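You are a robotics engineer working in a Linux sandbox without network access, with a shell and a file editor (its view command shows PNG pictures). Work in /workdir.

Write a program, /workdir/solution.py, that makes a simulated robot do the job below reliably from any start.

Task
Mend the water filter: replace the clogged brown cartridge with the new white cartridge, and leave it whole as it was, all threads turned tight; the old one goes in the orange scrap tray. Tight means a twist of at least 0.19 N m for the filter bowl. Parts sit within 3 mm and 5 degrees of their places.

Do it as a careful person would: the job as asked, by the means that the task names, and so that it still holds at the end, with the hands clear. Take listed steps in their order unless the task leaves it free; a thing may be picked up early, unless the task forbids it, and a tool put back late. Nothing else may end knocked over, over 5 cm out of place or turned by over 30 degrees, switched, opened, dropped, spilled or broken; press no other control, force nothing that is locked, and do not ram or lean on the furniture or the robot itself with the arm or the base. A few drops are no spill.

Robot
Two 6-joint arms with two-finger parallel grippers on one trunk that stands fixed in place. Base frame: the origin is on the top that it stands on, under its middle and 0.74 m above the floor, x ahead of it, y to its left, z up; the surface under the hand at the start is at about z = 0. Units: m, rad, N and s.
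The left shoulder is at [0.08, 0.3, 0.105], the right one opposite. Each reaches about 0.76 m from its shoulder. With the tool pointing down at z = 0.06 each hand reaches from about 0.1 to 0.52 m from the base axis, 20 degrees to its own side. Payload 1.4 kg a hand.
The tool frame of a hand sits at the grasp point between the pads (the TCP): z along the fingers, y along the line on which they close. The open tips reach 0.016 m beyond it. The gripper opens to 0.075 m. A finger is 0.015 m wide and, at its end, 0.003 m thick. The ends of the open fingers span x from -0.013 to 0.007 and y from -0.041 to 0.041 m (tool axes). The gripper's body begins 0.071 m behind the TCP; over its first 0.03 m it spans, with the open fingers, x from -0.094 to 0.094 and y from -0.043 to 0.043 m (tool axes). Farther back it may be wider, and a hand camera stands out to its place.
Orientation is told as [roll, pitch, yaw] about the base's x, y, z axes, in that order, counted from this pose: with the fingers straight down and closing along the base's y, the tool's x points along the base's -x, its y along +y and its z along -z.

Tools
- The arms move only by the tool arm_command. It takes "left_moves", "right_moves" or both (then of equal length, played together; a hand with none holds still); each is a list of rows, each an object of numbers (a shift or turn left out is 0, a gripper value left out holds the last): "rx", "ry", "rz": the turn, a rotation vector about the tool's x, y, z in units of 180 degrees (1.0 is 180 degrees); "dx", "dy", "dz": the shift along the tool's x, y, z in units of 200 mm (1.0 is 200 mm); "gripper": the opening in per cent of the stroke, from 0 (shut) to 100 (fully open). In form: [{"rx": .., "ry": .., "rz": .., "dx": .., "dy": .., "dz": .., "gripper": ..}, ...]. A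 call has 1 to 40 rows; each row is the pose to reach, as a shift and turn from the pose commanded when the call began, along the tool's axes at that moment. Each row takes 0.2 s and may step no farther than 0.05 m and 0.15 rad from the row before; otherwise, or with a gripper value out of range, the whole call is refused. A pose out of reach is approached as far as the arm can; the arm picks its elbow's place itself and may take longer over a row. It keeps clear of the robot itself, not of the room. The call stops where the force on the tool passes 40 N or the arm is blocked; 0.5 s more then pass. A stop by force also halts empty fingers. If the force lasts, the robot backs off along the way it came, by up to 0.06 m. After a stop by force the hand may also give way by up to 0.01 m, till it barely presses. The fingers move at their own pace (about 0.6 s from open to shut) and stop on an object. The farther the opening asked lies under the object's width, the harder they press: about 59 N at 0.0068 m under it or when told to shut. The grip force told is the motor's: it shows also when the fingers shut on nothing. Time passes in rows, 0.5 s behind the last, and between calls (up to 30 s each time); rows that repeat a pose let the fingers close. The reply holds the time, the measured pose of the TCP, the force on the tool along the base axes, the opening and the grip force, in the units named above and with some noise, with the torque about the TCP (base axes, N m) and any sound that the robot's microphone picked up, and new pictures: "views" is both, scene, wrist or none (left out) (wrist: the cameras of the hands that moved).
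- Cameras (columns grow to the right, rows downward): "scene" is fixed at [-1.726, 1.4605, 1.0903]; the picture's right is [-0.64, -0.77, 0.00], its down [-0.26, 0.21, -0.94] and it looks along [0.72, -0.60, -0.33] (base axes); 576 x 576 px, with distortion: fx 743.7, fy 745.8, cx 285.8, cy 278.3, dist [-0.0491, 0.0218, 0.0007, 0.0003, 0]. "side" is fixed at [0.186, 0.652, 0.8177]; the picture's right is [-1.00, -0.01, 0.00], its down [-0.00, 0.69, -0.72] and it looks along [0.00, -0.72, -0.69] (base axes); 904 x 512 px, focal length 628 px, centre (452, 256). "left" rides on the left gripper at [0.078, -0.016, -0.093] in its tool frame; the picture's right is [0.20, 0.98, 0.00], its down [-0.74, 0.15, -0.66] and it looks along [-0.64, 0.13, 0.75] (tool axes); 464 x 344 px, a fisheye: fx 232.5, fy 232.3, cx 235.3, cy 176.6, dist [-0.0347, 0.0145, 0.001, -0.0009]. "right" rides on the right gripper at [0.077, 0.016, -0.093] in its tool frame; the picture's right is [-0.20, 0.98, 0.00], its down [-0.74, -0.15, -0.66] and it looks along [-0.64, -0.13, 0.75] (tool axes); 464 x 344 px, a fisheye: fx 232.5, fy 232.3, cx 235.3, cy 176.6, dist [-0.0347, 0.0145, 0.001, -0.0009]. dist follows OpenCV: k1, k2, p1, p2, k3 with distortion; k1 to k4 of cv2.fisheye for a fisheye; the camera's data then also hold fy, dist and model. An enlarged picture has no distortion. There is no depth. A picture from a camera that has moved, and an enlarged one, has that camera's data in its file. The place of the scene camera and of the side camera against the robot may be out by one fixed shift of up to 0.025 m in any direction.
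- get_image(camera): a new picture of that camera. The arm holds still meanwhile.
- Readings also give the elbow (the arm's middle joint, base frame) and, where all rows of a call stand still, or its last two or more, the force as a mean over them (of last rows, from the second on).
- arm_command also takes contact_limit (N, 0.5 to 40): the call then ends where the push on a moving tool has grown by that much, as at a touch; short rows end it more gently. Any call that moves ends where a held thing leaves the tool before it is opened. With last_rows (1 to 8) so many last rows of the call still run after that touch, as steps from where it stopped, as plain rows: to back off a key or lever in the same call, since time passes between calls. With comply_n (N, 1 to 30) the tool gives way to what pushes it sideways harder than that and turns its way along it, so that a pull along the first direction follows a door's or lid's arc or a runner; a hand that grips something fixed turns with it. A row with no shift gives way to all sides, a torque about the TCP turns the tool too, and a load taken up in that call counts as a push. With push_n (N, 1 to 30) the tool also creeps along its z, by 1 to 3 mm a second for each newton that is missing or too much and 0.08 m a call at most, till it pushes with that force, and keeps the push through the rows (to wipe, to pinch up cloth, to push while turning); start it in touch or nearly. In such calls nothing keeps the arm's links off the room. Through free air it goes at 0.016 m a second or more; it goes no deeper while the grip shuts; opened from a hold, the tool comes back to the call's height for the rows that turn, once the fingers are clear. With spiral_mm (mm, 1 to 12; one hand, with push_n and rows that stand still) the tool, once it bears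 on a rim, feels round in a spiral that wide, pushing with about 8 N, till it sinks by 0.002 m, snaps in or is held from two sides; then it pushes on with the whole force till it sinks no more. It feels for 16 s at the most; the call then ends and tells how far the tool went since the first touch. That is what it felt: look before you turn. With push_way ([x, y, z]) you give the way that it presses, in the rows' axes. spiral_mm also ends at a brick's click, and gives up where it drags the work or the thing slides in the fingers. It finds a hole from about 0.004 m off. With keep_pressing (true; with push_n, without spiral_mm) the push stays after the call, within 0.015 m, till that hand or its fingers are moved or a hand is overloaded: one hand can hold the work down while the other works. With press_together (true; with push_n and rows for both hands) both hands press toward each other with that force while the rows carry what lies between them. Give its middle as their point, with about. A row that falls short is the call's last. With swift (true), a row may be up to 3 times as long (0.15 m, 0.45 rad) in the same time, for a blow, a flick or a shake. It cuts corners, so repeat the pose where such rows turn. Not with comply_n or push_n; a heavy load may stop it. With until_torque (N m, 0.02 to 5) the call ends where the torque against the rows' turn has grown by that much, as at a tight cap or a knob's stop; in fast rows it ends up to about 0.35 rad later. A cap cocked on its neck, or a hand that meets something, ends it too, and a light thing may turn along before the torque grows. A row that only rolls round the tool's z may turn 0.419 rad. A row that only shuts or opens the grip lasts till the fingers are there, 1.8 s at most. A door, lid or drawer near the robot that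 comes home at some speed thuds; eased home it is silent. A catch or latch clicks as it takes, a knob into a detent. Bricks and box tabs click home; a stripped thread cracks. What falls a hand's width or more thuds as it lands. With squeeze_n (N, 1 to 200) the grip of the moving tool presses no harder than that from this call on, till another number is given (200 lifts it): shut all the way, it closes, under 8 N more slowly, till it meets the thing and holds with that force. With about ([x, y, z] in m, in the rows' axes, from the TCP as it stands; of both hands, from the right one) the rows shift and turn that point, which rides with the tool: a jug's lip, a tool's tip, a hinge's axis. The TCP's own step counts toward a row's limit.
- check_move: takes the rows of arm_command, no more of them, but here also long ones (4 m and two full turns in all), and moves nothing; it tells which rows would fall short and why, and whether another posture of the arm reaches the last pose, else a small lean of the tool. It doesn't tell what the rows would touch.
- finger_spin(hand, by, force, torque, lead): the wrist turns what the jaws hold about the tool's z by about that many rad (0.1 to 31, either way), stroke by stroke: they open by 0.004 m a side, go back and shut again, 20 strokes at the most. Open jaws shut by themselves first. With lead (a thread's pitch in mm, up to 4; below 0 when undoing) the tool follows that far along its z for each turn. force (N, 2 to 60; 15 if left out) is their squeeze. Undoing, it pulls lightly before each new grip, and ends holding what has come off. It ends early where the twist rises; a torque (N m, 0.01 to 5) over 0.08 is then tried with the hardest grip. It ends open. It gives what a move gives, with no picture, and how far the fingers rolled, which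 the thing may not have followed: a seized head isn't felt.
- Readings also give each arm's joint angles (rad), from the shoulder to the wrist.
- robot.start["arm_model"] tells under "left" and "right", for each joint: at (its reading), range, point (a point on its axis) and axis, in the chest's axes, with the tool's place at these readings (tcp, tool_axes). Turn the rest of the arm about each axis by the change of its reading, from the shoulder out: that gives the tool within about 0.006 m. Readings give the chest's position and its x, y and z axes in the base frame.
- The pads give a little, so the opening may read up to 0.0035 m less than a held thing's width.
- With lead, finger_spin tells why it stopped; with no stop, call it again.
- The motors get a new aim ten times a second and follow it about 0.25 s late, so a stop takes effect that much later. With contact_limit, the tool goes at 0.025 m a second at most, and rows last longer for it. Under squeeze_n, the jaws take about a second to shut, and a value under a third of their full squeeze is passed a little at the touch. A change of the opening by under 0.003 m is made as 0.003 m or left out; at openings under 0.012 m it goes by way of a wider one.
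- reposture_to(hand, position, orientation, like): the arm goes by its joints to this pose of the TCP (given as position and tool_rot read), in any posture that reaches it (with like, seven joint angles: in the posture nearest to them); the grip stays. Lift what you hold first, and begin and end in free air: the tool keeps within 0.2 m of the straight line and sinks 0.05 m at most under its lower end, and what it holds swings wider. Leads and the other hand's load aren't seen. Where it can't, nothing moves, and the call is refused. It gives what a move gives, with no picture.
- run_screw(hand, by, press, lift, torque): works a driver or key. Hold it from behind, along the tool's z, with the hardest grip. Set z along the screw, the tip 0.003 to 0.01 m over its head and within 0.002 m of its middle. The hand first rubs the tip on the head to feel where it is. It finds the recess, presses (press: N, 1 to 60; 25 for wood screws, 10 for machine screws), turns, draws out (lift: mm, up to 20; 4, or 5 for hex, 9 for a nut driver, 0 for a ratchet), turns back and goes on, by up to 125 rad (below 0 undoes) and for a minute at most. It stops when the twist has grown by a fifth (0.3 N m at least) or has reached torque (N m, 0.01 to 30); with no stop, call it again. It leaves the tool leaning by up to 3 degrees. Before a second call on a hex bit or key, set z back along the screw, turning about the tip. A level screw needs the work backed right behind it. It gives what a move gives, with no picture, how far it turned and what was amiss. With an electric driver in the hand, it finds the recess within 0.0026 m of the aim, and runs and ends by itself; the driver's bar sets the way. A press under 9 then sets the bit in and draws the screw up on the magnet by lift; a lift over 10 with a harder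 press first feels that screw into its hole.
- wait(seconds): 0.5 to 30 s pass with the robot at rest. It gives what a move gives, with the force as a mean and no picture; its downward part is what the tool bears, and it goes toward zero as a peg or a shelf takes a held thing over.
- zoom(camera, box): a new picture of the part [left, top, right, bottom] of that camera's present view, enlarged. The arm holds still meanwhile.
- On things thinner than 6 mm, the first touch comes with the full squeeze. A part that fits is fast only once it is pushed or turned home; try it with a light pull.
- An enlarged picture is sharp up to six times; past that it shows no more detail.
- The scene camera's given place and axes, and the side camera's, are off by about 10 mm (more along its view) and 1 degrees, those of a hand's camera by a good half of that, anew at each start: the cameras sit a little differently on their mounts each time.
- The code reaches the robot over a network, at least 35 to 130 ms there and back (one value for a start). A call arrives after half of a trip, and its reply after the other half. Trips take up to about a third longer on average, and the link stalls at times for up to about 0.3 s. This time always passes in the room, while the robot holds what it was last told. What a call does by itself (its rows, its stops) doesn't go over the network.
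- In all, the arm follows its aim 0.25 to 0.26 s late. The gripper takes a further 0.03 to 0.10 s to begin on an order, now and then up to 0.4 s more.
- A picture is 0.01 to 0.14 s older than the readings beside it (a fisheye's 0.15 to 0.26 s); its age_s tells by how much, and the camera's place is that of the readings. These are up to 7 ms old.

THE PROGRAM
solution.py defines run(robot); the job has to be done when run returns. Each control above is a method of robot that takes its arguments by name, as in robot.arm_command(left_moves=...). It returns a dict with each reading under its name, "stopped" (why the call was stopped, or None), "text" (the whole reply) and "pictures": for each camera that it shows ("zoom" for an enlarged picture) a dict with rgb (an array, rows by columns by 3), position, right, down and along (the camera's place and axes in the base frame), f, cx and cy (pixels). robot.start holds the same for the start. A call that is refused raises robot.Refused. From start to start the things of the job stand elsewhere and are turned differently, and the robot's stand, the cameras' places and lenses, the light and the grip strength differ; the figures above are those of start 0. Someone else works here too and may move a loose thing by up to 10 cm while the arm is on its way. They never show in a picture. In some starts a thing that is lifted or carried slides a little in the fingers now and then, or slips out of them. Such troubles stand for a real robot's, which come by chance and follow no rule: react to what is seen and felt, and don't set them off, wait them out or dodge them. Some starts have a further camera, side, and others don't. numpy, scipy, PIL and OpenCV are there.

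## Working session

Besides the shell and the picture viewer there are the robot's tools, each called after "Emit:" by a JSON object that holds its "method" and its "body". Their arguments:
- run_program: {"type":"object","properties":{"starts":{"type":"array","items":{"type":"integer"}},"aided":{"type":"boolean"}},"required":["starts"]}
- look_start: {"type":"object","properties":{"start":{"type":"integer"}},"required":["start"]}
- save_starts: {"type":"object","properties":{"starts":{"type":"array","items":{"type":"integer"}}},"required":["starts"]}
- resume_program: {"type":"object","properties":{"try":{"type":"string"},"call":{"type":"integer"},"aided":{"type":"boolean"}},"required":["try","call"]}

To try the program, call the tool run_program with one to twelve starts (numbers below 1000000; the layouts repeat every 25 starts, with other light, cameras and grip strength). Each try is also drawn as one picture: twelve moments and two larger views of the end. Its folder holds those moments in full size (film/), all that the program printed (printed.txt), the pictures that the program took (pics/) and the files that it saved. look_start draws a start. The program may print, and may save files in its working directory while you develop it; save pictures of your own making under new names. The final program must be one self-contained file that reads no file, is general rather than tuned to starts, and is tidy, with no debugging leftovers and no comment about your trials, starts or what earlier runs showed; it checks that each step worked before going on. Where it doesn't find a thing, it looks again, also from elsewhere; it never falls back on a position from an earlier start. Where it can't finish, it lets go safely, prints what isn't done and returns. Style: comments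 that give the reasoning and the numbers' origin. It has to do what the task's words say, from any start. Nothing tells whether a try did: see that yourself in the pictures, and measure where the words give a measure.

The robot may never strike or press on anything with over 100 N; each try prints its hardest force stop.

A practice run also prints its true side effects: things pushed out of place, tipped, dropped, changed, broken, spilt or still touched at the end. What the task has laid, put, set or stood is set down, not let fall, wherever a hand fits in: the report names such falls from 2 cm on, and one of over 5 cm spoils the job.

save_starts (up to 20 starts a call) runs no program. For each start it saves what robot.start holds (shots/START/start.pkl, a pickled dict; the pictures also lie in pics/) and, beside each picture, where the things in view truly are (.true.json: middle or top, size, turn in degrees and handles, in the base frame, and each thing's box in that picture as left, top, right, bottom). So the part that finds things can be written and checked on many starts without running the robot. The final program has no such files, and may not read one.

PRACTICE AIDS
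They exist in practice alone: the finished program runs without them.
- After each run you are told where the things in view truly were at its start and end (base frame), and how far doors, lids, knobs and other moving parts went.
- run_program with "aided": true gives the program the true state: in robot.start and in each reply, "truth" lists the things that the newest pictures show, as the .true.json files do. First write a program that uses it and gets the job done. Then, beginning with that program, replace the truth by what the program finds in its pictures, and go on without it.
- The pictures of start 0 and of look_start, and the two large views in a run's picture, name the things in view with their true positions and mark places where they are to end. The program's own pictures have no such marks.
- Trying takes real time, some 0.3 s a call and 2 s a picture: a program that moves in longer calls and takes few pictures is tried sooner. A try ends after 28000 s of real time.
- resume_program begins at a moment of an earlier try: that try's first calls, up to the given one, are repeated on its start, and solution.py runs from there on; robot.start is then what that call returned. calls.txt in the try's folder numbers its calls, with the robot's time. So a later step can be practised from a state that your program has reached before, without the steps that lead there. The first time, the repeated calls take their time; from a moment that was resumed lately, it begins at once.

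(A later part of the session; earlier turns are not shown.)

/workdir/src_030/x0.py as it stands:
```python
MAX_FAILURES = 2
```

```bash
cd /workdir && cat src/p5.py src/p6.py; cat src/dev0.py; cat src/x0.py; cat d.sh b.sh; cat dev/o.sh dev/l.sh
```

```text
# ------------------------------------------------------------------ search

CELL = 0.007
GRID = np.stack(np.meshgrid(np.arange(-0.35, 0.85, CELL), np.arange(-0.9, 0.9, CELL), [0.0], indexing="ij"), -1)[:, :, 0]


def ramp(x, no, yes):
    return np.clip(2 * (x - no) / (yes - no) - 1, -1, 1)


def tints(view):
    """Brightness, blueness and redness. Shade and grain move bare wood along the first two only."""
    red, green, blue = np.log(cv2.GaussianBlur(view.rgb, (0, 0), 1).astype(np.float32) + 10).transpose(2, 0, 1)
    return green, blue - red, red + blue / 2 - 1.5 * green


def learn_table(arm, views):
    """Each camera has its own cast, so colours count from that of the table between the arms' feet."""
    patch = GRID[(abs(GRID[..., 0] - 0.13) < 0.1) & (abs(GRID[..., 1]) < 0.25)]
    samples = []
    for view in views:
        column, row = np.rint(view.project(patch[view.shows(patch)])).astype(int).T
        samples.append(np.stack(tints(view), -1)[row, column])
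    arm.table_tint = np.median(np.vstack(samples), 0)


def colours(view):
    """How well each pixel fits each colour, from -1 to 1. The limits lie midway between measured values."""
    light, blueness, redness = tints(view)
    blueness, redness = blueness - view.arm.table_tint[1], redness - view.arm.table_tint[2]
    neutral = np.minimum(ramp(blueness, 0.15, 0.35), ramp(blueness, 0.85, 0.65))
    pale = np.minimum(neutral, ramp(light, 4.5, 5.0))
    ink = cv2.blur(cv2.morphologyEx(light, cv2.MORPH_BLACKHAT, np.ones((13, 13))).clip(0, 0.5), (17, 17))
    return {"wood": np.minimum.reduce([ramp(blueness, 0.35, 0.15), ramp(redness, 0.14, 0.06), ramp(light, 3.8, 4.3)]),
            "grey": neutral, "white": pale, "blue": ramp(blueness, 0.5, 0.9), "green": ramp(redness, -0.15, -0.35),
            "orange": ramp(redness, 0.04, 0.14),
            "print": np.minimum(ramp(ink, 0.02, 0.07), cv2.blur(cv2.dilate(pale, np.ones((9, 9))), (9, 9)))}


def scan(view, pattern, turns):
    """How well a pattern of (colour, points, weight) fits the view at each turn and each cell of the table."""
    fits, layers = colours(view), {}
    score = np.zeros((len(turns),) + GRID.shape[:2], np.float32)
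    for colour, points, weight in pattern:
        for z in np.unique(points[:, 2]):
            if z not in layers:
                layers[z] = view.project(GRID + z * UP).astype(np.float32), view.shows(GRID.reshape(-1, 3) + z * UP)
            layer = cv2.remap(fits[colour], layers[z][0], None, cv2.INTER_LINEAR) * layers[z][1].reshape(GRID.shape[:2])
            for k, turn in enumerate(turns):
                for shift in np.rint(points[points[:, 2] == z] @ yawed(turn).T / CELL).astype(int):
                    score[k] += np.roll(layer, -shift[:2], (0, 1)) * (weight / len(points))
    return score


def bare_table(views):
    """Places with bare wood for 0.06 all round, where the nearer views count for more."""
    wood = [scan(view, [("wood", np.zeros((1, 3)), 1)], np.zeros(1))[0] for view in views]
    weights = [view.shows(GRID.reshape(-1, 3)).reshape(GRID.shape[:2]) / norm(GRID - view.eye, axis=-1)**4 for view in views]
    bare = cv2.blur(np.sum(np.multiply(wood, weights), 0) / (np.sum(weights, 0) + 1e-6), (3, 3)) > 0.3
    wide = CELL * cv2.distanceTransform(bare.astype(np.uint8), cv2.DIST_L2, 5) > 0.06
    return GRID[::4, ::4][wide[::4, ::4]]


def peaks(score, turns, count):
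    score = score.copy()
    for _ in range(count):
        k, i, j = np.unravel_index(score.argmax(), score.shape)
        yield float(score[k, i, j]), (GRID[i, j], yawed(turns[k]))
        score[:, max(i - 4, 0):i + 5, max(j - 4, 0):j + 5] = -1


def levelled(view, pose):
    """Where a thing stands, given that it is upright: its seeming lean is the camera's own."""
    level = rot(swing(pose[1][:, 2], UP))
    return (view.eye + level @ (pose[0] - view.eye)) * [1, 1, 0], level @ pose[1]


def search(view, thing, within=None):
    """Sights of a thing anywhere on the table, or within that far of its last place, each with a weight."""
    score = scan(view, thing.pattern(), thing.turns)
    if within:
        score[:, norm(GRID - thing.pose[0], axis=-1) > within] = -1
    found, shape = [], thing.shape()
    for colour_fit, pose in peaks(score, thing.turns, 2):
        if colour_fit < 0.35:
            break
        # The colours fix the thing's place in the picture. A camera that leans or sits
        # otherwise than it is read moves it along the line of sight.
        ray = pose[0] + thing.pivot - view.eye
        slide = ray / min(ray[2], -0.2 * norm(ray))
        spread = np.hstack([0.04 * np.vstack([np.outer(slide, np.cross(LEVEL, ray)[:, 2]), LEVEL]),
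                            0.007 * np.r_[slide, 0, 0, 0][:, None],
                            likely([2.2 * thing.step, 2.2 * thing.step, 0.002], [0.005, 0.005, 0.06])])
        sight = view.fit(shape, pose, spread, thing.pivot, thing.step)
        if sight.match > thing.least_match:
            found.append((colour_fit * sight.match**2 * sight.length / norm(ray), sight))
    return sorted(found, key=lambda pair: -pair[0])[:1]


def place_in(views, thing, within=None):
    """The place on which most of the views agree, or None. Single views are up to 0.04 out."""
    found = [(weight, levelled(view, sight.pose)) for view in views for weight, sight in search(view, thing, within)]
    if not found:
        return None
    weights, places = np.array([w for w, _ in found]), np.array([pose[0] for _, pose in found])
    yaws = np.array([bearing(pose[1][:, 0]) for _, pose in found])
    near = cdist(places, places) < 0.07
    weights = weights * near[np.argmax(near @ weights)]
    fold = 1 if thing.turns[-1] > np.pi else 2  # most things look the same after half a turn
    return weights @ places / weights.sum(), yawed(np.angle(weights @ np.exp(1j * fold * yaws)) / fold)


# ---------------------------------------------------------------- planning

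# A hold: how high over the underside of what is lifted the fingers pinch it, and how far they tilt.
Hold = namedtuple("Hold", "height tilt")
PINCH = np.array([0.0015, 0, 0.01])  # the point between the pads that goes on a part's axis, 0.007 from the tips
AMPLE, ENOUGH = 0.035, 0.01  # clearances
# The soft wrist bears a hard pull or push only if that goes through its pitch axis,
# which lies 0.24 behind the tips and 0.044 aside.
STRAIGHT = 10 * DEG
FROM_BELOW = Hold(0.021, STRAIGHT)  # the hold on the brown cartridge, counted from its spigot's tip
UPSIDE_DOWN = (BROWN.height + SPIGOT) * UP, np.diag([1.0, -1.0, -1.0])
HANDS = "the two hands"  # where the brown cartridge and its mesh go to be parted


def grasp(hold, yaw):
    """The tool's pose from the middle of the underside of what it holds."""
    R = leaning(yaw, hold.tilt)
    return hold.height * UP - R @ PINCH, R


def holds(parts):
    """Ways to take these parts, the best first. A tilt lets the camera see under them."""
    if parts[0] is BOWL:  # as low as it goes with the cap and the knob 0.011 from the palm
        return [Hold(height, tilt * DEG) for height, tilt in ((0.075, 30), (0.07, 37), (0.065, 45), (0.058, 52), (0.047, 60))]
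    if parts[-1] is LOWER_MESH:  # with the tips off the cartridge, which has to come off or go on
        height, tilts = Pile(parts).level(LOWER_MESH) + 0.008, (10, 25, 36)
    elif len(parts) > 1:  # the pads bear on the wider mesh over the lowest cartridge
        height, tilts = Pile(parts).level(RESIN if RESIN in parts else parts[0]) + 0.016, (30, 15, 42, 0)
    else:
        height, tilts = 0.012, (25, 10, 0, 36)
    return [Hold(height, tilt * DEG) for tilt in tilts]


def stand_off(parts, hold):
    """How far the hand draws back until its tips are 0.025 over the parts or beside them."""
    return min(0.06 / max(np.sin(hold.tilt), 0.01), (Pile(parts).top - hold.height + 0.039) / np.cos(hold.tilt))


def lift_of(parts, pile):
    """How far parts rise to come clear of a pile: the bowl has to pass the strainer's spigot at 0.155."""
    return 0.14 if parts[0] is BOWL and BASE in getattr(pile, "parts", ()) else 0.045


def openings(arm, target, bottom, hold, back, lift):
    """The yaws round a place, 9 degrees apart, and how clear the hand is at each as it comes, lifts and goes."""
    turns = np.arange(-126, 127, 9) * DEG
    p, R = grasp(hold, arm.azimuth(bottom) + turns)
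    p = bottom + np.stack([p, backed((p, R), back / 2)[0], backed((p, R), back)[0], p + lift / 2 * UP, p + lift * UP])
    R = np.broadcast_to(R, p.shape + (3,))
    clear = np.minimum(arm.clearance(p, R, target, FULL_OPENING).min(0), AMPLE) - 0.002 * abs(turns)
    for failed in arm.failed:  # what went wrong once is tried again only if nothing else is left
        unlike = norm((arm.joints((p, R)) - failed) * LEVER, axis=-1).min(0)
        clear -= np.maximum(clear - ENOUGH, 0) * 0.9 * np.exp(-(unlike / 0.07)**2)
    return arm.azimuth(bottom) + turns, clear


def access(arm, target, bottom, parts, hold):
    """The clearance and the yaw with which an arm can best take or leave parts whose underside is at bottom."""
    yaws, clear = openings(arm, target, bottom, hold, stand_off(parts, hold), lift_of(parts, target))
    return clear.max(), yaws[clear.argmax()]


def seat_on(target, parts):
    """Where the underside of parts comes to lie on a pile or in the tray."""
    height = target.floor if isinstance(target, Tray) else Pile(target.parts + parts).level(parts[0])
    return target.pose[0] + height * UP


def ratchet(arms, pile):
    """The arm, hold and yaws for the widest clear strokes on the knob, in whole flats of 45 degrees."""
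    choices = []
    for arm, tilt in itertools.product(arms, (36, 42, 30, 48, 55)):
        hold = Hold(BOWL_CAP + 0.012, tilt * DEG)
        yaws, clear = openings(arm, pile, pile.pose[0] + (BOWL_SEAT + 0.003) * UP, hold, 0.045, 0.015)
        for flats in (1, 2, 3):
            for first in range(len(yaws) - 5 * flats):
                least = clear[first:first + 5 * flats + 1].min()
                choices.append((least + 0.012 * flats * (least > 2 * ENOUGH), arm, hold, yaws[first], flats * 45 * DEG))
    score, *choice = max(choices, key=lambda c: c[0])
    if score < 0:
        raise Trouble("neither hand can turn the knob")
    return choice


def meeting(arm):
    """The place and the yaw at which an arm best holds its load level for the other to pull at it."""
    grid = np.array(list(itertools.product(np.arange(0.12, 0.3, 0.04), (0, -0.05, 0.05), (0.25, 0.3, 0.35), (0, -20, 20))))
    yaws = bearing(arm.other.foot - arm.foot) + grid[:, 3] * DEG
    clear = AMPLE * 2
    for hand, yaw in ((arm, yaws), (arm.other, yaws + np.pi)):
        for back in (0.02, 0.07, 0.12):
            pose = grid[:, :3] - back * heading(yaw), leaning(yaw, 90 * DEG + STRAIGHT)
            clear = np.minimum(clear, hand.clearance(*pose, HANDS, FULL_OPENING))
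    k = np.argmax(clear - 0.02 * norm(grid[:, :3] - [0.18, 0, 0.28], axis=1) - 1e-4 * abs(grid[:, 3]))
    return grid[k, :3], yaws[k]


# DEV ONLY
import pickle, time, os, traceback, glob
np.set_printoptions(precision=1, suppress=True, linewidth=250)
PARTS={p.name:p for p in CLOGGED+[WHITE]}
class D: n=0; t=0; views=[]; out=None; truth=None; depth=0
def say(*a):
    D.out=D.out or open('dev.txt','w'); print('%4d %6.1f'%(D.n,D.t),' '*D.depth,*a,file=D.out,flush=True)
def mm(v): return '['+' '.join('%.1f'%(x*1000) for x in v)+']'
def dg(v): return '['+' '.join('%.1f'%(x/DEG) for x in v)+']'
def tstr(T,keys=None):
    return ' '.join('%s(%d %d %d t%d%s)'%(t['name'].replace('clogged ','').replace('filter ','').replace('orange scrap ','')[:4],*np.round(np.array(t['centre'])*1000),t['tilt'],' y%d'%t['yaw'] if 'bowl' in t['name'] else '') for t in sorted([t for t in T if 'centre' in t and 'leaflet' not in t['name']],key=lambda t:t['centre'][2]))
class Proxy:
    def __init__(s,r): s.r=r; s.start=r.start; s.Refused=r.Refused
    def __getattr__(s,name):
        def f(**kw):
            D.n+=1; r=getattr(s.r,name)(**kw); D.t=r.get('t',D.t); D.last=r
            if 'truth' in r: D.truth=r['truth']
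            if name=='check_move' and 'every row is in reach' not in r['text']: say('CHECK',r['text'][:300].replace('\n',' '))
            if name=='arm_command':
                extra=[l for l in r['text'].split('\n') if not any(l.startswith(k) for k in('t:','left_','right_','chest','left joints allow','right joints allow','stops so far'))]
                if extra or r['stopped']: say('NOTE',r['stopped'],extra)
            return r
        return f
_play=play
def play(moves, gripper=None, **options):
    r=_play(moves,gripper,**options)
    for a in moves: say('.',a.side[0],'n%d'%len(moves[a]),'' if gripper is None else 'g%d'%gripper,*options.values(),'p',mm(a.pose[0]),'aim-p',mm(a.aim[0]-a.pose[0]),dg(rotvec(a.aim[1]@a.pose[1].T)),'F',a.force,'T',mm(a.torque),'gap %.1f'%(a.gap*1000),*['Y%d/%d'%(t['yaw'],t['centre'][2]*1000) for t in D.truth or [] if 'bowl' in t['name'] and 'centre' in t])
    return r
_fit=View.fit
def fit(s,shape,pose,spread,*a,**k):
    r=_fit(s,shape,pose,spread,*a,**k)
    if hasattr(s,'rec'):
        s.rec['fits'].append((vars(shape),pose,r.pose,r.match,r.length,[(vars(x),p) for x,p in s.screens],spread,a,k))
        if not D.quiet: say('fit %.2f L%.2f'%(r.match,r.length),'at',mm(r.pose[0]),'moved',mm(r.pose[0]-pose[0]),'lean',dg(r.pose[1][:2,2]),'<-',traceback.extract_stack()[-2].name)
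    return r
View.fit=fit; D.quiet=False
_look=Job.look
def look(s,arm,at=None):
    v=_look(s,arm,at); pic=dict(D.last['pictures'][arm.side])
    v.rec=dict(n=D.n,side=arm.side,pic=pic,gap=arm.gap,camera=arm.camera,given=arm.given_camera,tint=arm.table_tint,fits=[],truth=D.last.get('truth')); D.views.append(v.rec)
    if D.last.get('truth') and not D.quiet: say('LOOK',arm.side[0],tstr(D.last['truth']))
    return v
Job.look=look
def desc(x):
    if isinstance(x,Arm): return x.side
    if isinstance(x,(Pile,Tray)): return x.name
    if isinstance(x,Hold): return 'h%.3f/t%d'%(x.height,round(x.tilt/DEG))
    if isinstance(x,list): return '+'.join(p.name[:3] for p in x)
    if isinstance(x,float): return '%.4f'%x
    if isinstance(x,Part): return x.name
    return ''
def traced(name):
    g=getattr(Job,name)
    def f(s,*a):
        say('>',name,*[desc(x) for x in a]); D.depth+=1; q=D.quiet; D.quiet=q or name in('survey','seek')
        try: r=g(s,*a)
        except Trouble as e: say('! TROUBLE',e); raise
        finally: D.depth-=1; D.quiet=q
        if name in('parting','lower','lifts','twist'): say('<',name,desc(r) or r)
        return r
    setattr(Job,name,f)
for _n in 'survey seek take set_aside scrap stack pull_apart unscrew tighten recover parting lower lifts press twist withdraw close_in centre'.split(): traced(_n)
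def pstate(p): return p and dict(vars(p),parts=[x.name for x in p.parts])
def pload(d):
    if not d: return None
    p=Pile([]); vars(p).update(d); p.parts=[PARTS[n] for n in d['parts']]; return p
SKIP=('robot','room','arms','filter','tray','leaflet','piles','other','held','hold')
_step=Job.step
def step(s):
    st=dict(n=D.n,start=s.robot.start,piles=[pstate(p) for p in s.piles],tray=s.tray.pose,leaflet=s.leaflet.pose,job={k:v for k,v in vars(s).items() if k not in SKIP},
            arms=[(pstate(a.held),a.hold and tuple(a.hold),{k:v for k,v in vars(a).items() if k not in SKIP}) for a in s.arms])
    pickle.dump(st,open('state_%d.pkl'%D.n,'wb')); say('STEP',[desc(p.parts) for p in s.piles],[a.held and desc(a.held.parts) for a in s.arms])
    if STOP_AT and STOP_AT(s): raise SystemExit
    return _step(s)
Job.step=step; STOP_AT=None
_run=run
def run(robot):
    r=Proxy(robot); t0=time.time()
    if robot.start.get('t',0)>1:
        st=pickle.load(open(open('/workdir/resume.txt').read().strip(),'rb')); D.n=st['n']; r.start=st['start']
        def survey(s):
            s.piles=[pload(p) for p in st['piles']]; s.filter=s.piles[0]; s.tray.pose=st['tray']; s.leaflet.pose=st['leaflet']; vars(s).update(st['job'])
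            for a,(h,hold,v) in zip(s.arms,st['arms']): vars(a).update(v); a.held=pload(h); a.hold=hold and Hold(*hold)
            for th in (s.tray,s.leaflet,*s.piles): s.place(th,th.pose)
            s.room['wall']=wall_behind(s.filter.pose,s.leaflet.pose)
        Job.survey=survey
    try: _run(r)
    except SystemExit: pass
    except Exception: say(traceback.format_exc()); print(traceback.format_exc()[-600:])
    finally: pickle.dump(D.views,open('views.pkl','wb')); say('END real %.0f cpu %.0f'%(time.time()-t0,time.process_time()))
MAX_FAILURES = 3
#!/bin/sh
cd /workdir; ./b.sh p1.py p2.py p3.py p4.py p5.py p6.py p7.py p8.py dev0.py "$@"; python3 -c "import solution"
#!/bin/sh
cd /workdir/src; cat "$@" > ../solution.py
#!/bin/sh
# overview of troubles
for d in /workdir/runs/$1*; do echo "== $(basename $d) $(tail -1 $d/dev.txt | sed 's/  */ /g')"; grep -E "TROUBLE|CHECK|NOTE|< twist|Traceback" $d/dev.txt | grep -v "torque grew\|hardest press of base, trunk or arm so far: [0-9]* N'\]$" | sed 's/  */ /g' | uniq | cut -c1-${2:-190} | head -${3:-14}; done
#!/bin/sh
# l.sh run from to
awk -v a=$2 -v b=$3 '$1>=a && $1<=b' /workdir/runs/$1*/dev.txt | grep -v 'NOTE None \["[a-z]* joints allow[^"]*"\]$' | sed 's/  */ /g' | cut -c1-${4:-200}
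```

```bash
cd /workdir && sh dev/l.sh 031_start67 425 500 220 | head -130
```

```text
 425 599.9 . r n1 g100 200 p [162.4 -62.9 87.8] aim-p [-1.2 0.7 -0.0] [-0.0 -0.1 -0.1] F [0.5 0.1 2.4] T [-30.0 0.0 20.0] gap 75.1 Y30/73
 426 601.7 . r n6 p [157.8 -70.9 127.2] aim-p [-1.5 -1.1 2.3] [-0.3 0.1 -0.7] F [ 0.3 -0.7 -2.2] T [30.0 30.0 60.0] gap 75.1 Y30/73
 427 601.7 LOOK r tray(287 -374 14 t0) resi(439 302 16 t0) brow(288 -376 20 t180) mesh(440 302 34 t0) carb(440 302 51 t0) whit(165 -69 58 t0) top (440 303 69 t1) bowl(262 275 73 t0 y30) mesh(165 -69 76 t0)
 427 601.7 fit 0.66 L1.10 at [161.6 -61.1 5.2] moved [1.8 3.2 5.2] lean [-0.2 -0.6] <- find
 427 601.7 > recover
 427 601.7 STEP ['bas+whi+low', 'bow', 'res+upp+car+str'] [None, None]
 427 601.7 > take resin cartridge res+upp+car+str left h0.016/t30 -0.4668
 429 607.5 . r n23 p [318.8 -449.0 325.7] aim-p [1.0 -1.0 4.3] [-0.6 -0.7 0.2] F [-0.3 0. -1.7] T [20.0 40.0 -60.0] gap 75.1 Y30/73
 430 608.3 . l n1 g100 200 p [320.0 451.8 332.2] aim-p [-0.2 -1.8 -2.2] [-0.1 0.5 -0.5] F [ 0.5 -0.3 0.2] T [-40.0 -40.0 20.0] gap 75.1 Y30/73
 432 611.6 . l n13 p [387.0 329.3 118.7] aim-p [1.8 -1.7 0.2] [-0.0 -0.5 -0.5] F [-0.7 0. 0.7] T [50.0 20.0 60.0] gap 75.1 Y30/73
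 433 611.6 LOOK l tray(287 -374 14 t0) resi(439 302 16 t0) brow(288 -376 20 t180) mesh(440 302 34 t0) carb(440 302 51 t0) whit(165 -69 58 t0) top (440 303 69 t1) bowl(262 275 73 t0 y30) mesh(165 -69 76 t0)
 433 611.6 fit 0.77 L0.63 at [444.8 302.7 1.0] moved [4.5 1.0 1.0] lean [-1.1 -1.2] <- find
 433 611.6 > close_in left resin cartridge 0.1080
 434 614.1 . l n8 p [417.8 313.5 67.8] aim-p [1.2 1.0 0.5] [0.0 -0.3 0.7] F [-0.6 0.4 1.9] T [-30.0 30.0 -20.0] gap 75.1 Y30/73
 435 614.1 LOOK l tray(287 -374 14 t0) resi(439 302 16 t0) brow(288 -376 20 t180) mesh(440 302 34 t0) carb(440 302 51 t0) whit(165 -69 58 t0) top (440 303 69 t1) bowl(262 275 73 t0 y30) mesh(165 -69 76 t0)
 435 614.1 fit 0.68 L0.58 at [443.8 302.8 2.0] moved [-1.0 0.1 1.0] lean [-1.2 -1.2] <- follow
 436 615.7 . l n4 p [429.9 308.3 43.0] aim-p [1.4 -0.1 0.1] [-0.0 -0.3 0.8] F [0.1 0.4 1.8] T [-10.0 50.0 -30.0] gap 75.1 Y30/73
 437 615.7 LOOK l tray(287 -374 14 t0) resi(439 302 16 t0) brow(288 -376 20 t180) mesh(440 302 34 t0) carb(440 302 51 t0) whit(165 -69 58 t0) top (440 303 69 t1) bowl(262 275 73 t0 y30) mesh(165 -69 76 t0)
 437 615.7 fit 0.74 L0.56 at [441.9 302.7 2.2] moved [-1.9 -0.1 0.3] lean [-1.0 -1.3] <- follow
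 438 617.1 . l n3 p [437.5 303.5 27.4] aim-p [1.6 0.2 -0.9] [0.1 -0.1 0.6] F [-0.9 0.2 1.3] T [-20.0 40.0 -40.0] gap 75.1 Y30/73
 439 617.1 LOOK l tray(287 -374 14 t0) resi(439 302 16 t0) brow(288 -376 20 t180) mesh(440 302 34 t0) carb(440 302 51 t0) whit(165 -69 58 t0) top (440 303 69 t1) bowl(262 275 73 t0 y30) mesh(165 -69 76 t0)
 439 617.1 fit 0.79 L0.54 at [441.3 302.3 2.4] moved [-0.7 -0.3 0.2] lean [-1.1 -1.2] <- follow
 440 618.9 . l n1 g0 30 p [437.8 303.4 26.9] aim-p [1.3 0.3 -0.4] [0.2 -0.1 0.5] F [-3.4 -0.3 2.2] T [-80.0 -20.0 -70.0] gap 53.3 Y30/73
 441 618.9 LOOK l tray(287 -374 14 t0) resi(439 303 16 t0) brow(288 -376 20 t180) mesh(440 303 34 t0) carb(440 302 51 t0) whit(165 -69 58 t0) top (440 303 69 t1) bowl(262 275 73 t0 y30) mesh(165 -69 76 t0)
 441 618.9 fit 0.79 L0.29 at [440.6 302.7 2.4] moved [-0.6 0.4 -0.0] lean [-1.0 -1.2] <- follow
 442 621.5 . l n9 p [435.6 303.6 54.7] aim-p [0.3 -0.8 3.4] [0.1 -0.3 0.4] F [-0.1 1.3 -3.1] T [0.0 -20.0 -50.0] gap 53.3 Y30/73
 443 621.5 LOOK l tray(287 -374 14 t0) brow(288 -376 20 t180) resi(437 303 43 t1) whit(165 -69 58 t0) mesh(437 303 60 t1) bowl(262 275 73 t0 y30) mesh(165 -69 76 t0) carb(438 302 78 t1) top (438 303 96 t1)
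 443 621.5 > parting resin cartridge 
 443 621.5 fit 0.79 L0.29 at [437.9 302.9 30.0] moved [-0.0 -0.0 -0.0] lean [-0.2 -1.3] <- evidence
 443 621.5 fit 0.87 L0.26 at [438.1 302.2 55.1] moved [0.4 -0.1 0.1] lean [-0.6 -1.2] <- evidence
 443 621.5 fit 0.93 L0.19 at [437.4 302.2 65.1] moved [-0.3 0.1 0.1] lean [-0.6 -1.2] <- evidence
 443 621.5 fit 0.94 L0.15 at [437.1 301.7 90.1] moved [-0.5 0.2 0.1] lean [-0.6 -1.2] <- evidence
 443 621.5 fit 0.39 L0.42 at [440.2 303.0 4.9] moved [-0.4 0.3 2.5] lean [-0.8 -1.4] <- evidence
 443 621.5 fit 0.87 L0.26 at [438.1 302.2 55.1] moved [0.4 -0.1 0.1] lean [-0.6 -1.2] <- evidence
 443 621.5 fit 0.39 L0.25 at [440.8 302.0 3.0] moved [0.1 -0.7 0.6] lean [-1.0 -0.9] <- evidence
 443 621.5 < parting upper mesh
 444 623.5 . l n3 p [433.6 302.9 69.4] aim-p [0.1 -0.3 1.9] [0.1 0.2 0.5] F [-0.8 -0.1 -3.8] T [20.0 -20.0 -70.0] gap 53.3 Y30/73
 444 623.5 > recover
 444 623.5 STEP ['bas+whi+low', 'bow', 'res'] ['upp+car+str', None]
 444 623.5 > set_aside left
 446 628.5 . l n14 p [289.1 440.6 44.0] aim-p [2.8 1.9 0.8] [0.4 -0.6 0.7] F [4. 0.7 0.1] T [-20.0 20.0 -70.0] gap 53.3 Y30/73
 447 628.5 LOOK l tray(287 -374 14 t0) brow(288 -376 20 t180) resi(294 438 31 t2) mesh(294 438 49 t2) whit(165 -69 58 t0) carb(295 439 66 t2) bowl(262 275 73 t0 y30) mesh(165 -69 76 t0) top (295 439 84 t2)
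 447 628.5 fit 0.85 L0.26 at [291.8 442.2 44.6] moved [0.3 0.2 0.1] lean [0.7 -1.4] <- measure_load
 447 628.5 fit 0.87 L0.26 at [291.9 442.2 44.6] moved [0.4 0.3 0.1] lean [0.7 -1.4] <- measure_load
 448 629.9 . l n3 p [290.5 441.9 34.2] aim-p [2.8 1.7 0.2] [0.5 -0.5 0.8] F [1.6 0.5 0.5] T [-80.0 50.0 -30.0] gap 53.3 Y30/73
 448 629.9 > lower left 0.0600
 449 630.7 . l n1 p [290.9 442.2 32.6] aim-p [2.4 1.4 -0.7] [0.5 -0.2 0.8] F [ 0.4 -0.1 0.2] T [-30.0 70.0 -30.0] gap 53.3 Y30/73
 450 631.5 . l n1 p [291.7 441.5 29.4] aim-p [1.6 2.1 -0.0] [0.5 -0.3 0.8] F [0.2 0.4 0.5] T [-50.0 100.0 -50.0] gap 53.3 Y30/73
 451 632.3 . l n1 p [293.9 443.5 28.9] aim-p [-0.6 0.1 -2.0] [0.0 0.3 0.6] F [-0.8 -0.2 3.6] T [40.0 40.0 -20.0] gap 53.3 Y30/73
 452 633.1 . l n1 p [295.6 445.8 28.1] aim-p [-2.3 -2.2 -3.7] [-0.5 0.7 0.3] F [-2.5 -1.9 10.7] T [60.0 110.0 30.0] gap 53.3 Y30/73
 452 633.1 < lower 0.0061
 453 634.5 . l n4 p [290.8 439.6 42.4] aim-p [0.8 0.5 3.0] [-0.3 -0.3 0.2] F [-1.7 0. -3.9] T [30.0 -20.0 -40.0] gap 53.3 Y30/73
 453 634.5 ! TROUBLE the place meant for the upper mesh isn't bare table
 453 634.5 > recover
 453 634.5 STEP ['bas+whi+low', 'bow', 'res'] ['upp+car+str', None]
 453 634.5 > set_aside left
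 455 639.9 . l n16 p [488.5 580.3 45.6] aim-p [-0.8 1.9 -0.9] [0.5 0.7 -0.3] F [ 1. 0.1 -0.3] T [-20.0 -40.0 30.0] gap 53.3 Y30/73
 456 639.9 LOOK l tray(287 -374 14 t0) brow(288 -376 20 t180) resi(491 580 32 t2) mesh(492 581 49 t2) whit(165 -69 58 t0) carb(493 581 67 t2) bowl(262 275 73 t0 y30) mesh(165 -69 76 t0) top (493 582 85 t2)
 456 639.9 fit 0.87 L0.26 at [490.8 581.8 46.4] moved [0.0 0.0 0.3] lean [-0.1 -1.1] <- measure_load
 456 639.9 fit 0.87 L0.26 at [490.8 581.8 46.4] moved [0.0 0.0 0.3] lean [-0.1 -1.1] <- measure_load
 457 641.3 . l n3 p [486.4 582.4 32.8] aim-p [0.4 3.0 -0.4] [1.0 0.2 -0.2] F [-0.6 -0.6 1.3] T [-100.0 60.0 20.0] gap 53.3 Y30/73
 457 641.3 > lower left 0.0600
 458 642.1 . l n1 p [487.0 583.0 30.4] aim-p [-0.2 2.4 -0.5] [1.0 0.3 -0.2] F [-2.4 -0.5 1.5] T [-90.0 -20.0 30.0] gap 53.3 Y30/73
 459 643.0 . l n1 p [488.4 584.3 30.2] aim-p [-1.6 1.1 -2.8] [0.7 0.7 -0.2] F [-0.3 -0.2 2.5] T [-40.0 -20.0 40.0] gap 53.3 Y30/73
 460 643.8 . l n1 p [489.6 585.6 29.1] aim-p [-2.8 -0.2 -4.2] [0.4 1.0 -0.2] F [-1.1 -0.3 5.9] T [30.0 0.0 20.0] gap 53.3 Y30/73
 461 644.6 . l n1 p [491.2 585.6 28.8] aim-p [-4.4 -0.2 -6.4] [0.1 1.2 -0.1] F [-1.5 -1.9 6.6] T [20.0 -20.0 10.0] gap 53.3 Y30/73
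 461 644.6 < lower 0.0040
 462 646.0 . l n4 p [484.8 579.4 37.6] aim-p [1.4 2.7 8.3] [0.8 -0.4 0.2] F [-0.3 0.1 -3.4] T [0.0 -30.0 -10.0] gap 53.3 Y30/73
 462 646.0 ! TROUBLE the place meant for the upper mesh isn't bare table
 462 646.0 > recover
 462 646.0 STEP ['bas+whi+low', 'bow', 'res'] ['upp+car+str', None]
 462 646.0 > set_aside left
 464 653.2 . l n24 p [96.1 632.6 41.8] aim-p [1.8 4.4 2.6] [0.8 -0.9 0.4] F [ 1.4 -0.7 -0.1] T [-60.0 60.0 20.0] gap 53.3 Y30/73
 465 653.2 LOOK l tray(287 -374 14 t0) brow(288 -376 20 t180) resi(105 630 24 t3) mesh(105 631 41 t3) whit(165 -69 58 t0) carb(105 633 59 t3) bowl(262 275 73 t0 y30) mesh(165 -69 76 t0) top (105 634 77 t3)
 465 653.2 fit 0.86 L0.26 at [96.5 636.0 42.3] moved [-0.1 -0.0 -0.0] lean [2.4 0.2] <- measure_load
 465 653.2 fit 0.86 L0.27 at [96.5 636.0 42.3] moved [-0.1 -0.0 -0.0] lean [2.4 0.2] <- measure_load
 466 654.7 . l n3 p [96.5 635.8 33.5] aim-p [2.6 2.2 0.1] [0.4 -1.2 0.7] F [-0.7 -0.5 2.8] T [-70.0 130.0 0.0] gap 53.3 Y30/73
 466 654.7 > lower left 0.0600
 467 655.5 . l n1 p [97.5 638.3 32.5] aim-p [1.6 -0.3 -1.4] [-0.2 -1.1 0.7] F [-0.5 -1.1 7.1] T [-110.0 30.0 -20.0] gap 53.3 Y30/73
 468 656.3 . l n1 p [97.5 641.1 31.2] aim-p [1.6 -3.1 -2.6] [-0.7 -0.9 0.5] F [ 0. -1.4 6.8] T [-110.0 -30.0 -20.0] gap 53.3 Y30/73
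 469 657.1 . l n1 p [98.5 644.2 29.5] aim-p [0.6 -6.2 -3.4] [-1.4 -0.7 0.3] F [-0.2 -0.5 6.4] T [-90.0 -20.0 -20.0] gap 53.3 Y30/73
 470 657.9 . l n1 p [98.1 646.7 27.5] aim-p [1.0 -8.7 -3.9] [-2.0 -0.4 0.2] F [-0.6 0.7 7. ] T [-110.0 -40.0 -20.0] gap 53.3 Y30/73
 471 658.7 . l n1 p [98.5 648.1 26.6] aim-p [0.6 -10.1 -5.5] [-2.4 -0.3 0.1] F [-0.8 1.4 6.5] T [-80.0 -110.0 -30.0] gap 53.3 Y30/73
 472 659.5 . l n1 p [99.1 649.6 24.9] aim-p [-0.0 -11.6 -6.3] [-2.8 -0.3 0.3] F [-1.4 0.7 5. ] T [-110.0 -100.0 -40.0] gap 53.3 Y30/73
 473 660.3 . l n1 p [99.3 651.9 22.1] aim-p [-0.2 -13.9 -6.0] [-3.2 -0.1 0.2] F [-0.4 2. 4.3] T [-110.0 -40.0 -20.0] gap 53.3 Y30/73
 474 661.1 . l n1 p [99.6 652.9 20.1] aim-p [-0.5 -14.9 -6.5] [-3.6 -0.1 0.1] F [-0.4 1.8 4.9] T [-90.0 -70.0 10.0] gap 53.3 Y30/73
 475 662.0 . l n1 p [100.0 653.6 18.4] aim-p [-0.9 -15.6 -7.3] [-3.6 -0.1 0.1] F [-0.5 2.2 4.3] T [-100.0 -140.0 0.0] gap 53.3 Y30/73
 476 662.8 . l n1 p [99.6 655.2 15.6] aim-p [-0.5 -17.2 -7.0] [-3.8 0.0 0.1] F [-0.5 2.7 4.7] T [-100.0 -80.0 40.0] gap 53.6 Y30/73
 477 663.6 . l n1 p [99.4 655.6 14.1] aim-p [-0.3 -17.6 -8.0] [-4.1 0.0 -0.1] F [0.3 2.7 4.1] T [-140.0 -50.0 60.0] gap 53.6 Y30/73
 478 664.4 . l n1 p [99.6 656.2 12.1] aim-p [-0.5 -18.2 -8.5] [-4.1 0.0 -0.1] F [-0.1 3.3 3.2] T [-100.0 -90.0 70.0] gap 53.3 Y30/73
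 479 665.2 . l n1 p [98.5 656.7 9.5] aim-p [0.6 -18.7 -8.4] [-4.2 0.1 -0.2] F [0.9 2.2 4.7] T [-80.0 -50.0 100.0] gap 53.3 Y30/73
 480 666.0 . l n1 p [99.3 657.4 7.1] aim-p [-0.2 -19.4 -8.5] [-4.4 0.1 -0.2] F [-0.3 2.5 4.1] T [-120.0 -50.0 50.0] gap 53.3 Y30/73
 481 666.8 . l n1 p [99.0 657.9 4.8] aim-p [0.1 -19.9 -8.7] [-4.3 0.1 -0.2] F [0.7 3.1 3.1] T [-120.0 -30.0 80.0] gap 53.3 Y30/73
 482 667.6 . l n1 p [99.5 657.7 2.4] aim-p [-0.4 -19.7 -8.8] [-4.6 0.2 -0.2] F [0.3 4.1 4. ] T [-140.0 -60.0 80.0] gap 53.3 Y30/73
 483 668.5 . l n1 p [99.9 657.6 0.1] aim-p [-0.8 -19.6 -9.0] [-4.6 0.3 -0.1] F [0.5 4.1 3.3] T [-150.0 -20.0 90.0] gap 53.3 Y30/73
 484 669.3 . l n1 p [99.5 657.7 -2.3] aim-p [-0.4 -19.7 -9.1] [-4.4 0.2 -0.2] F [0.2 3.8 2.3] T [-150.0 -10.0 90.0] gap 53.6 Y30/73
 485 670.1 . l n1 p [99.7 657.5 -5.5] aim-p [-0.6 -19.5 -8.4] [-4.3 0.2 -0.2] F [0.6 3.6 2.6] T [-150.0 -40.0 120.0] gap 53.6 Y30/73
 486 670.9 . l n1 p [99.6 656.7 -8.0] aim-p [-0.5 -18.7 -8.4] [-4.1 0.2 -0.3] F [0.5 3.1 1.8] T [-140.0 20.0 70.0] gap 53.6 Y30/73
 487 671.7 . l n1 p [99.8 656.8 -10.1] aim-p [-0.7 -18.8 -8.8] [-4.0 0.2 -0.2] F [-0.7 3. 3.8] T [-210.0 -120.0 40.0] gap 53.3 Y30/73
 488 672.5 . l n1 p [99.8 657.6 -12.2] aim-p [-0.7 -19.6 -9.2] [-4.2 0.5 -0.7] F [-0.2 2.1 6. ] T [-230.0 -220.0 80.0] gap 53.3 Y30/73
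 489 673.3 . l n1 p [100.2 658.8 -14.4] aim-p [-1.1 -20.8 -9.5] [-4.5 0.7 -0.8] F [-0.4 2.7 5.9] T [-280.0 -220.0 80.0] gap 53.3 Y30/73
 490 674.1 . l n1 p [100.5 660.0 -16.2] aim-p [-1.4 -22.0 -10.2] [-4.8 0.8 -0.9] F [-0.8 2.3 7.3] T [-300.0 -240.0 100.0] gap 53.3 Y30/73
 491 674.9 NOTE None ['heard: thud, thud']
 491 674.9 . l n1 p [100.9 661.3 -18.0] aim-p [-1.8 -23.3 -10.9] [-5.1 0.9 -1.0] F [-0.7 2.5 7.4] T [-300.0 -240.0 100.0] gap 53.3 Y30/73
 492 675.8 . l n1 p [101.2 662.3 -19.7] aim-p [-2.1 -24.3 -11.7] [-5.3 1.1 -0.9] F [-0.2 2.9 7.7] T [-360.0 -220.0 110.0] gap 53.3 Y30/73
 493 676.6 . l n1 p [101.4 663.6 -21.8] aim-p [-2.3 -25.6 -12.1] [-5.5 1.1 -1.1] F [-1.6 1.8 10.5] T [-880.0 -370.0 10.0] gap 53.3 Y30/73
 494 677.4 . l n1 p [101.1 663.3 -22.5] aim-p [-2.0 -25.3 -13.9] [-5.5 1.1 -1.1] F [-2. 2.5 19.5] T [-1880.0 -430.0 20.0] gap 53.3 Y30/73
 494 677.4 < lower 0.0560
 494 677.4 > withdraw left
 495 678.2 . l n1 p [100.4 665.3 -21.3] aim-p [0.7 -2.0 -1.2] [-0.1 0.3 -0.1] F [-0.6 0.9 9. ] T [-1340.0 -20.0 10.0] gap 53.3 Y30/73
 496 679.2 NOTE None ['heard: thud']
 496 679.2 . l n1 g100 200 p [100.4 665.7 -21.4] aim-p [0.7 -2.4 -1.1] [-0.1 0.3 -0.3] F [-0.6 -2.4 9. ] T [-950.0 -120.0 -10.0] gap 75.1 Y30/73
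 497 682.2 . l n12 p [96.3 599.4 61.4] aim-p [-0.9 -1.4 2.9] [-0.1 0.1 0.5] F [-0.4 -0.9 -2.7] T [10.0 -20.0 -20.0] gap 75.1 Y30/73
 498 682.2 LOOK l resi(617 1258 -714 t88) carb(161 878 -714 t87) mesh(623 1242 -713 t88) top (178 883 -713 t87) tray(287 -374 14 t0) brow(288 -376 20 t180) whit(165 -69 58 t0) bowl(262 275 73 t0 y30) mesh(165 -69 76 t0)
 498 682.2 fit 0.35 L0.49 at [89.8 657.0 3.3] moved [-11.2 -9.2 3.3] lean [4.4 -1.3] <- find
 498 682.2 > seek upper mesh
 500 688.0 . l n23 p [321.9 304.3 327.1] aim-p [-1.9 -4.3 2.9] [-0.5 0.2 -0.0] F [-0.7 1.5 -1.8] T [60.0 -40.0 20.0] gap 75.1 Y30/73
```

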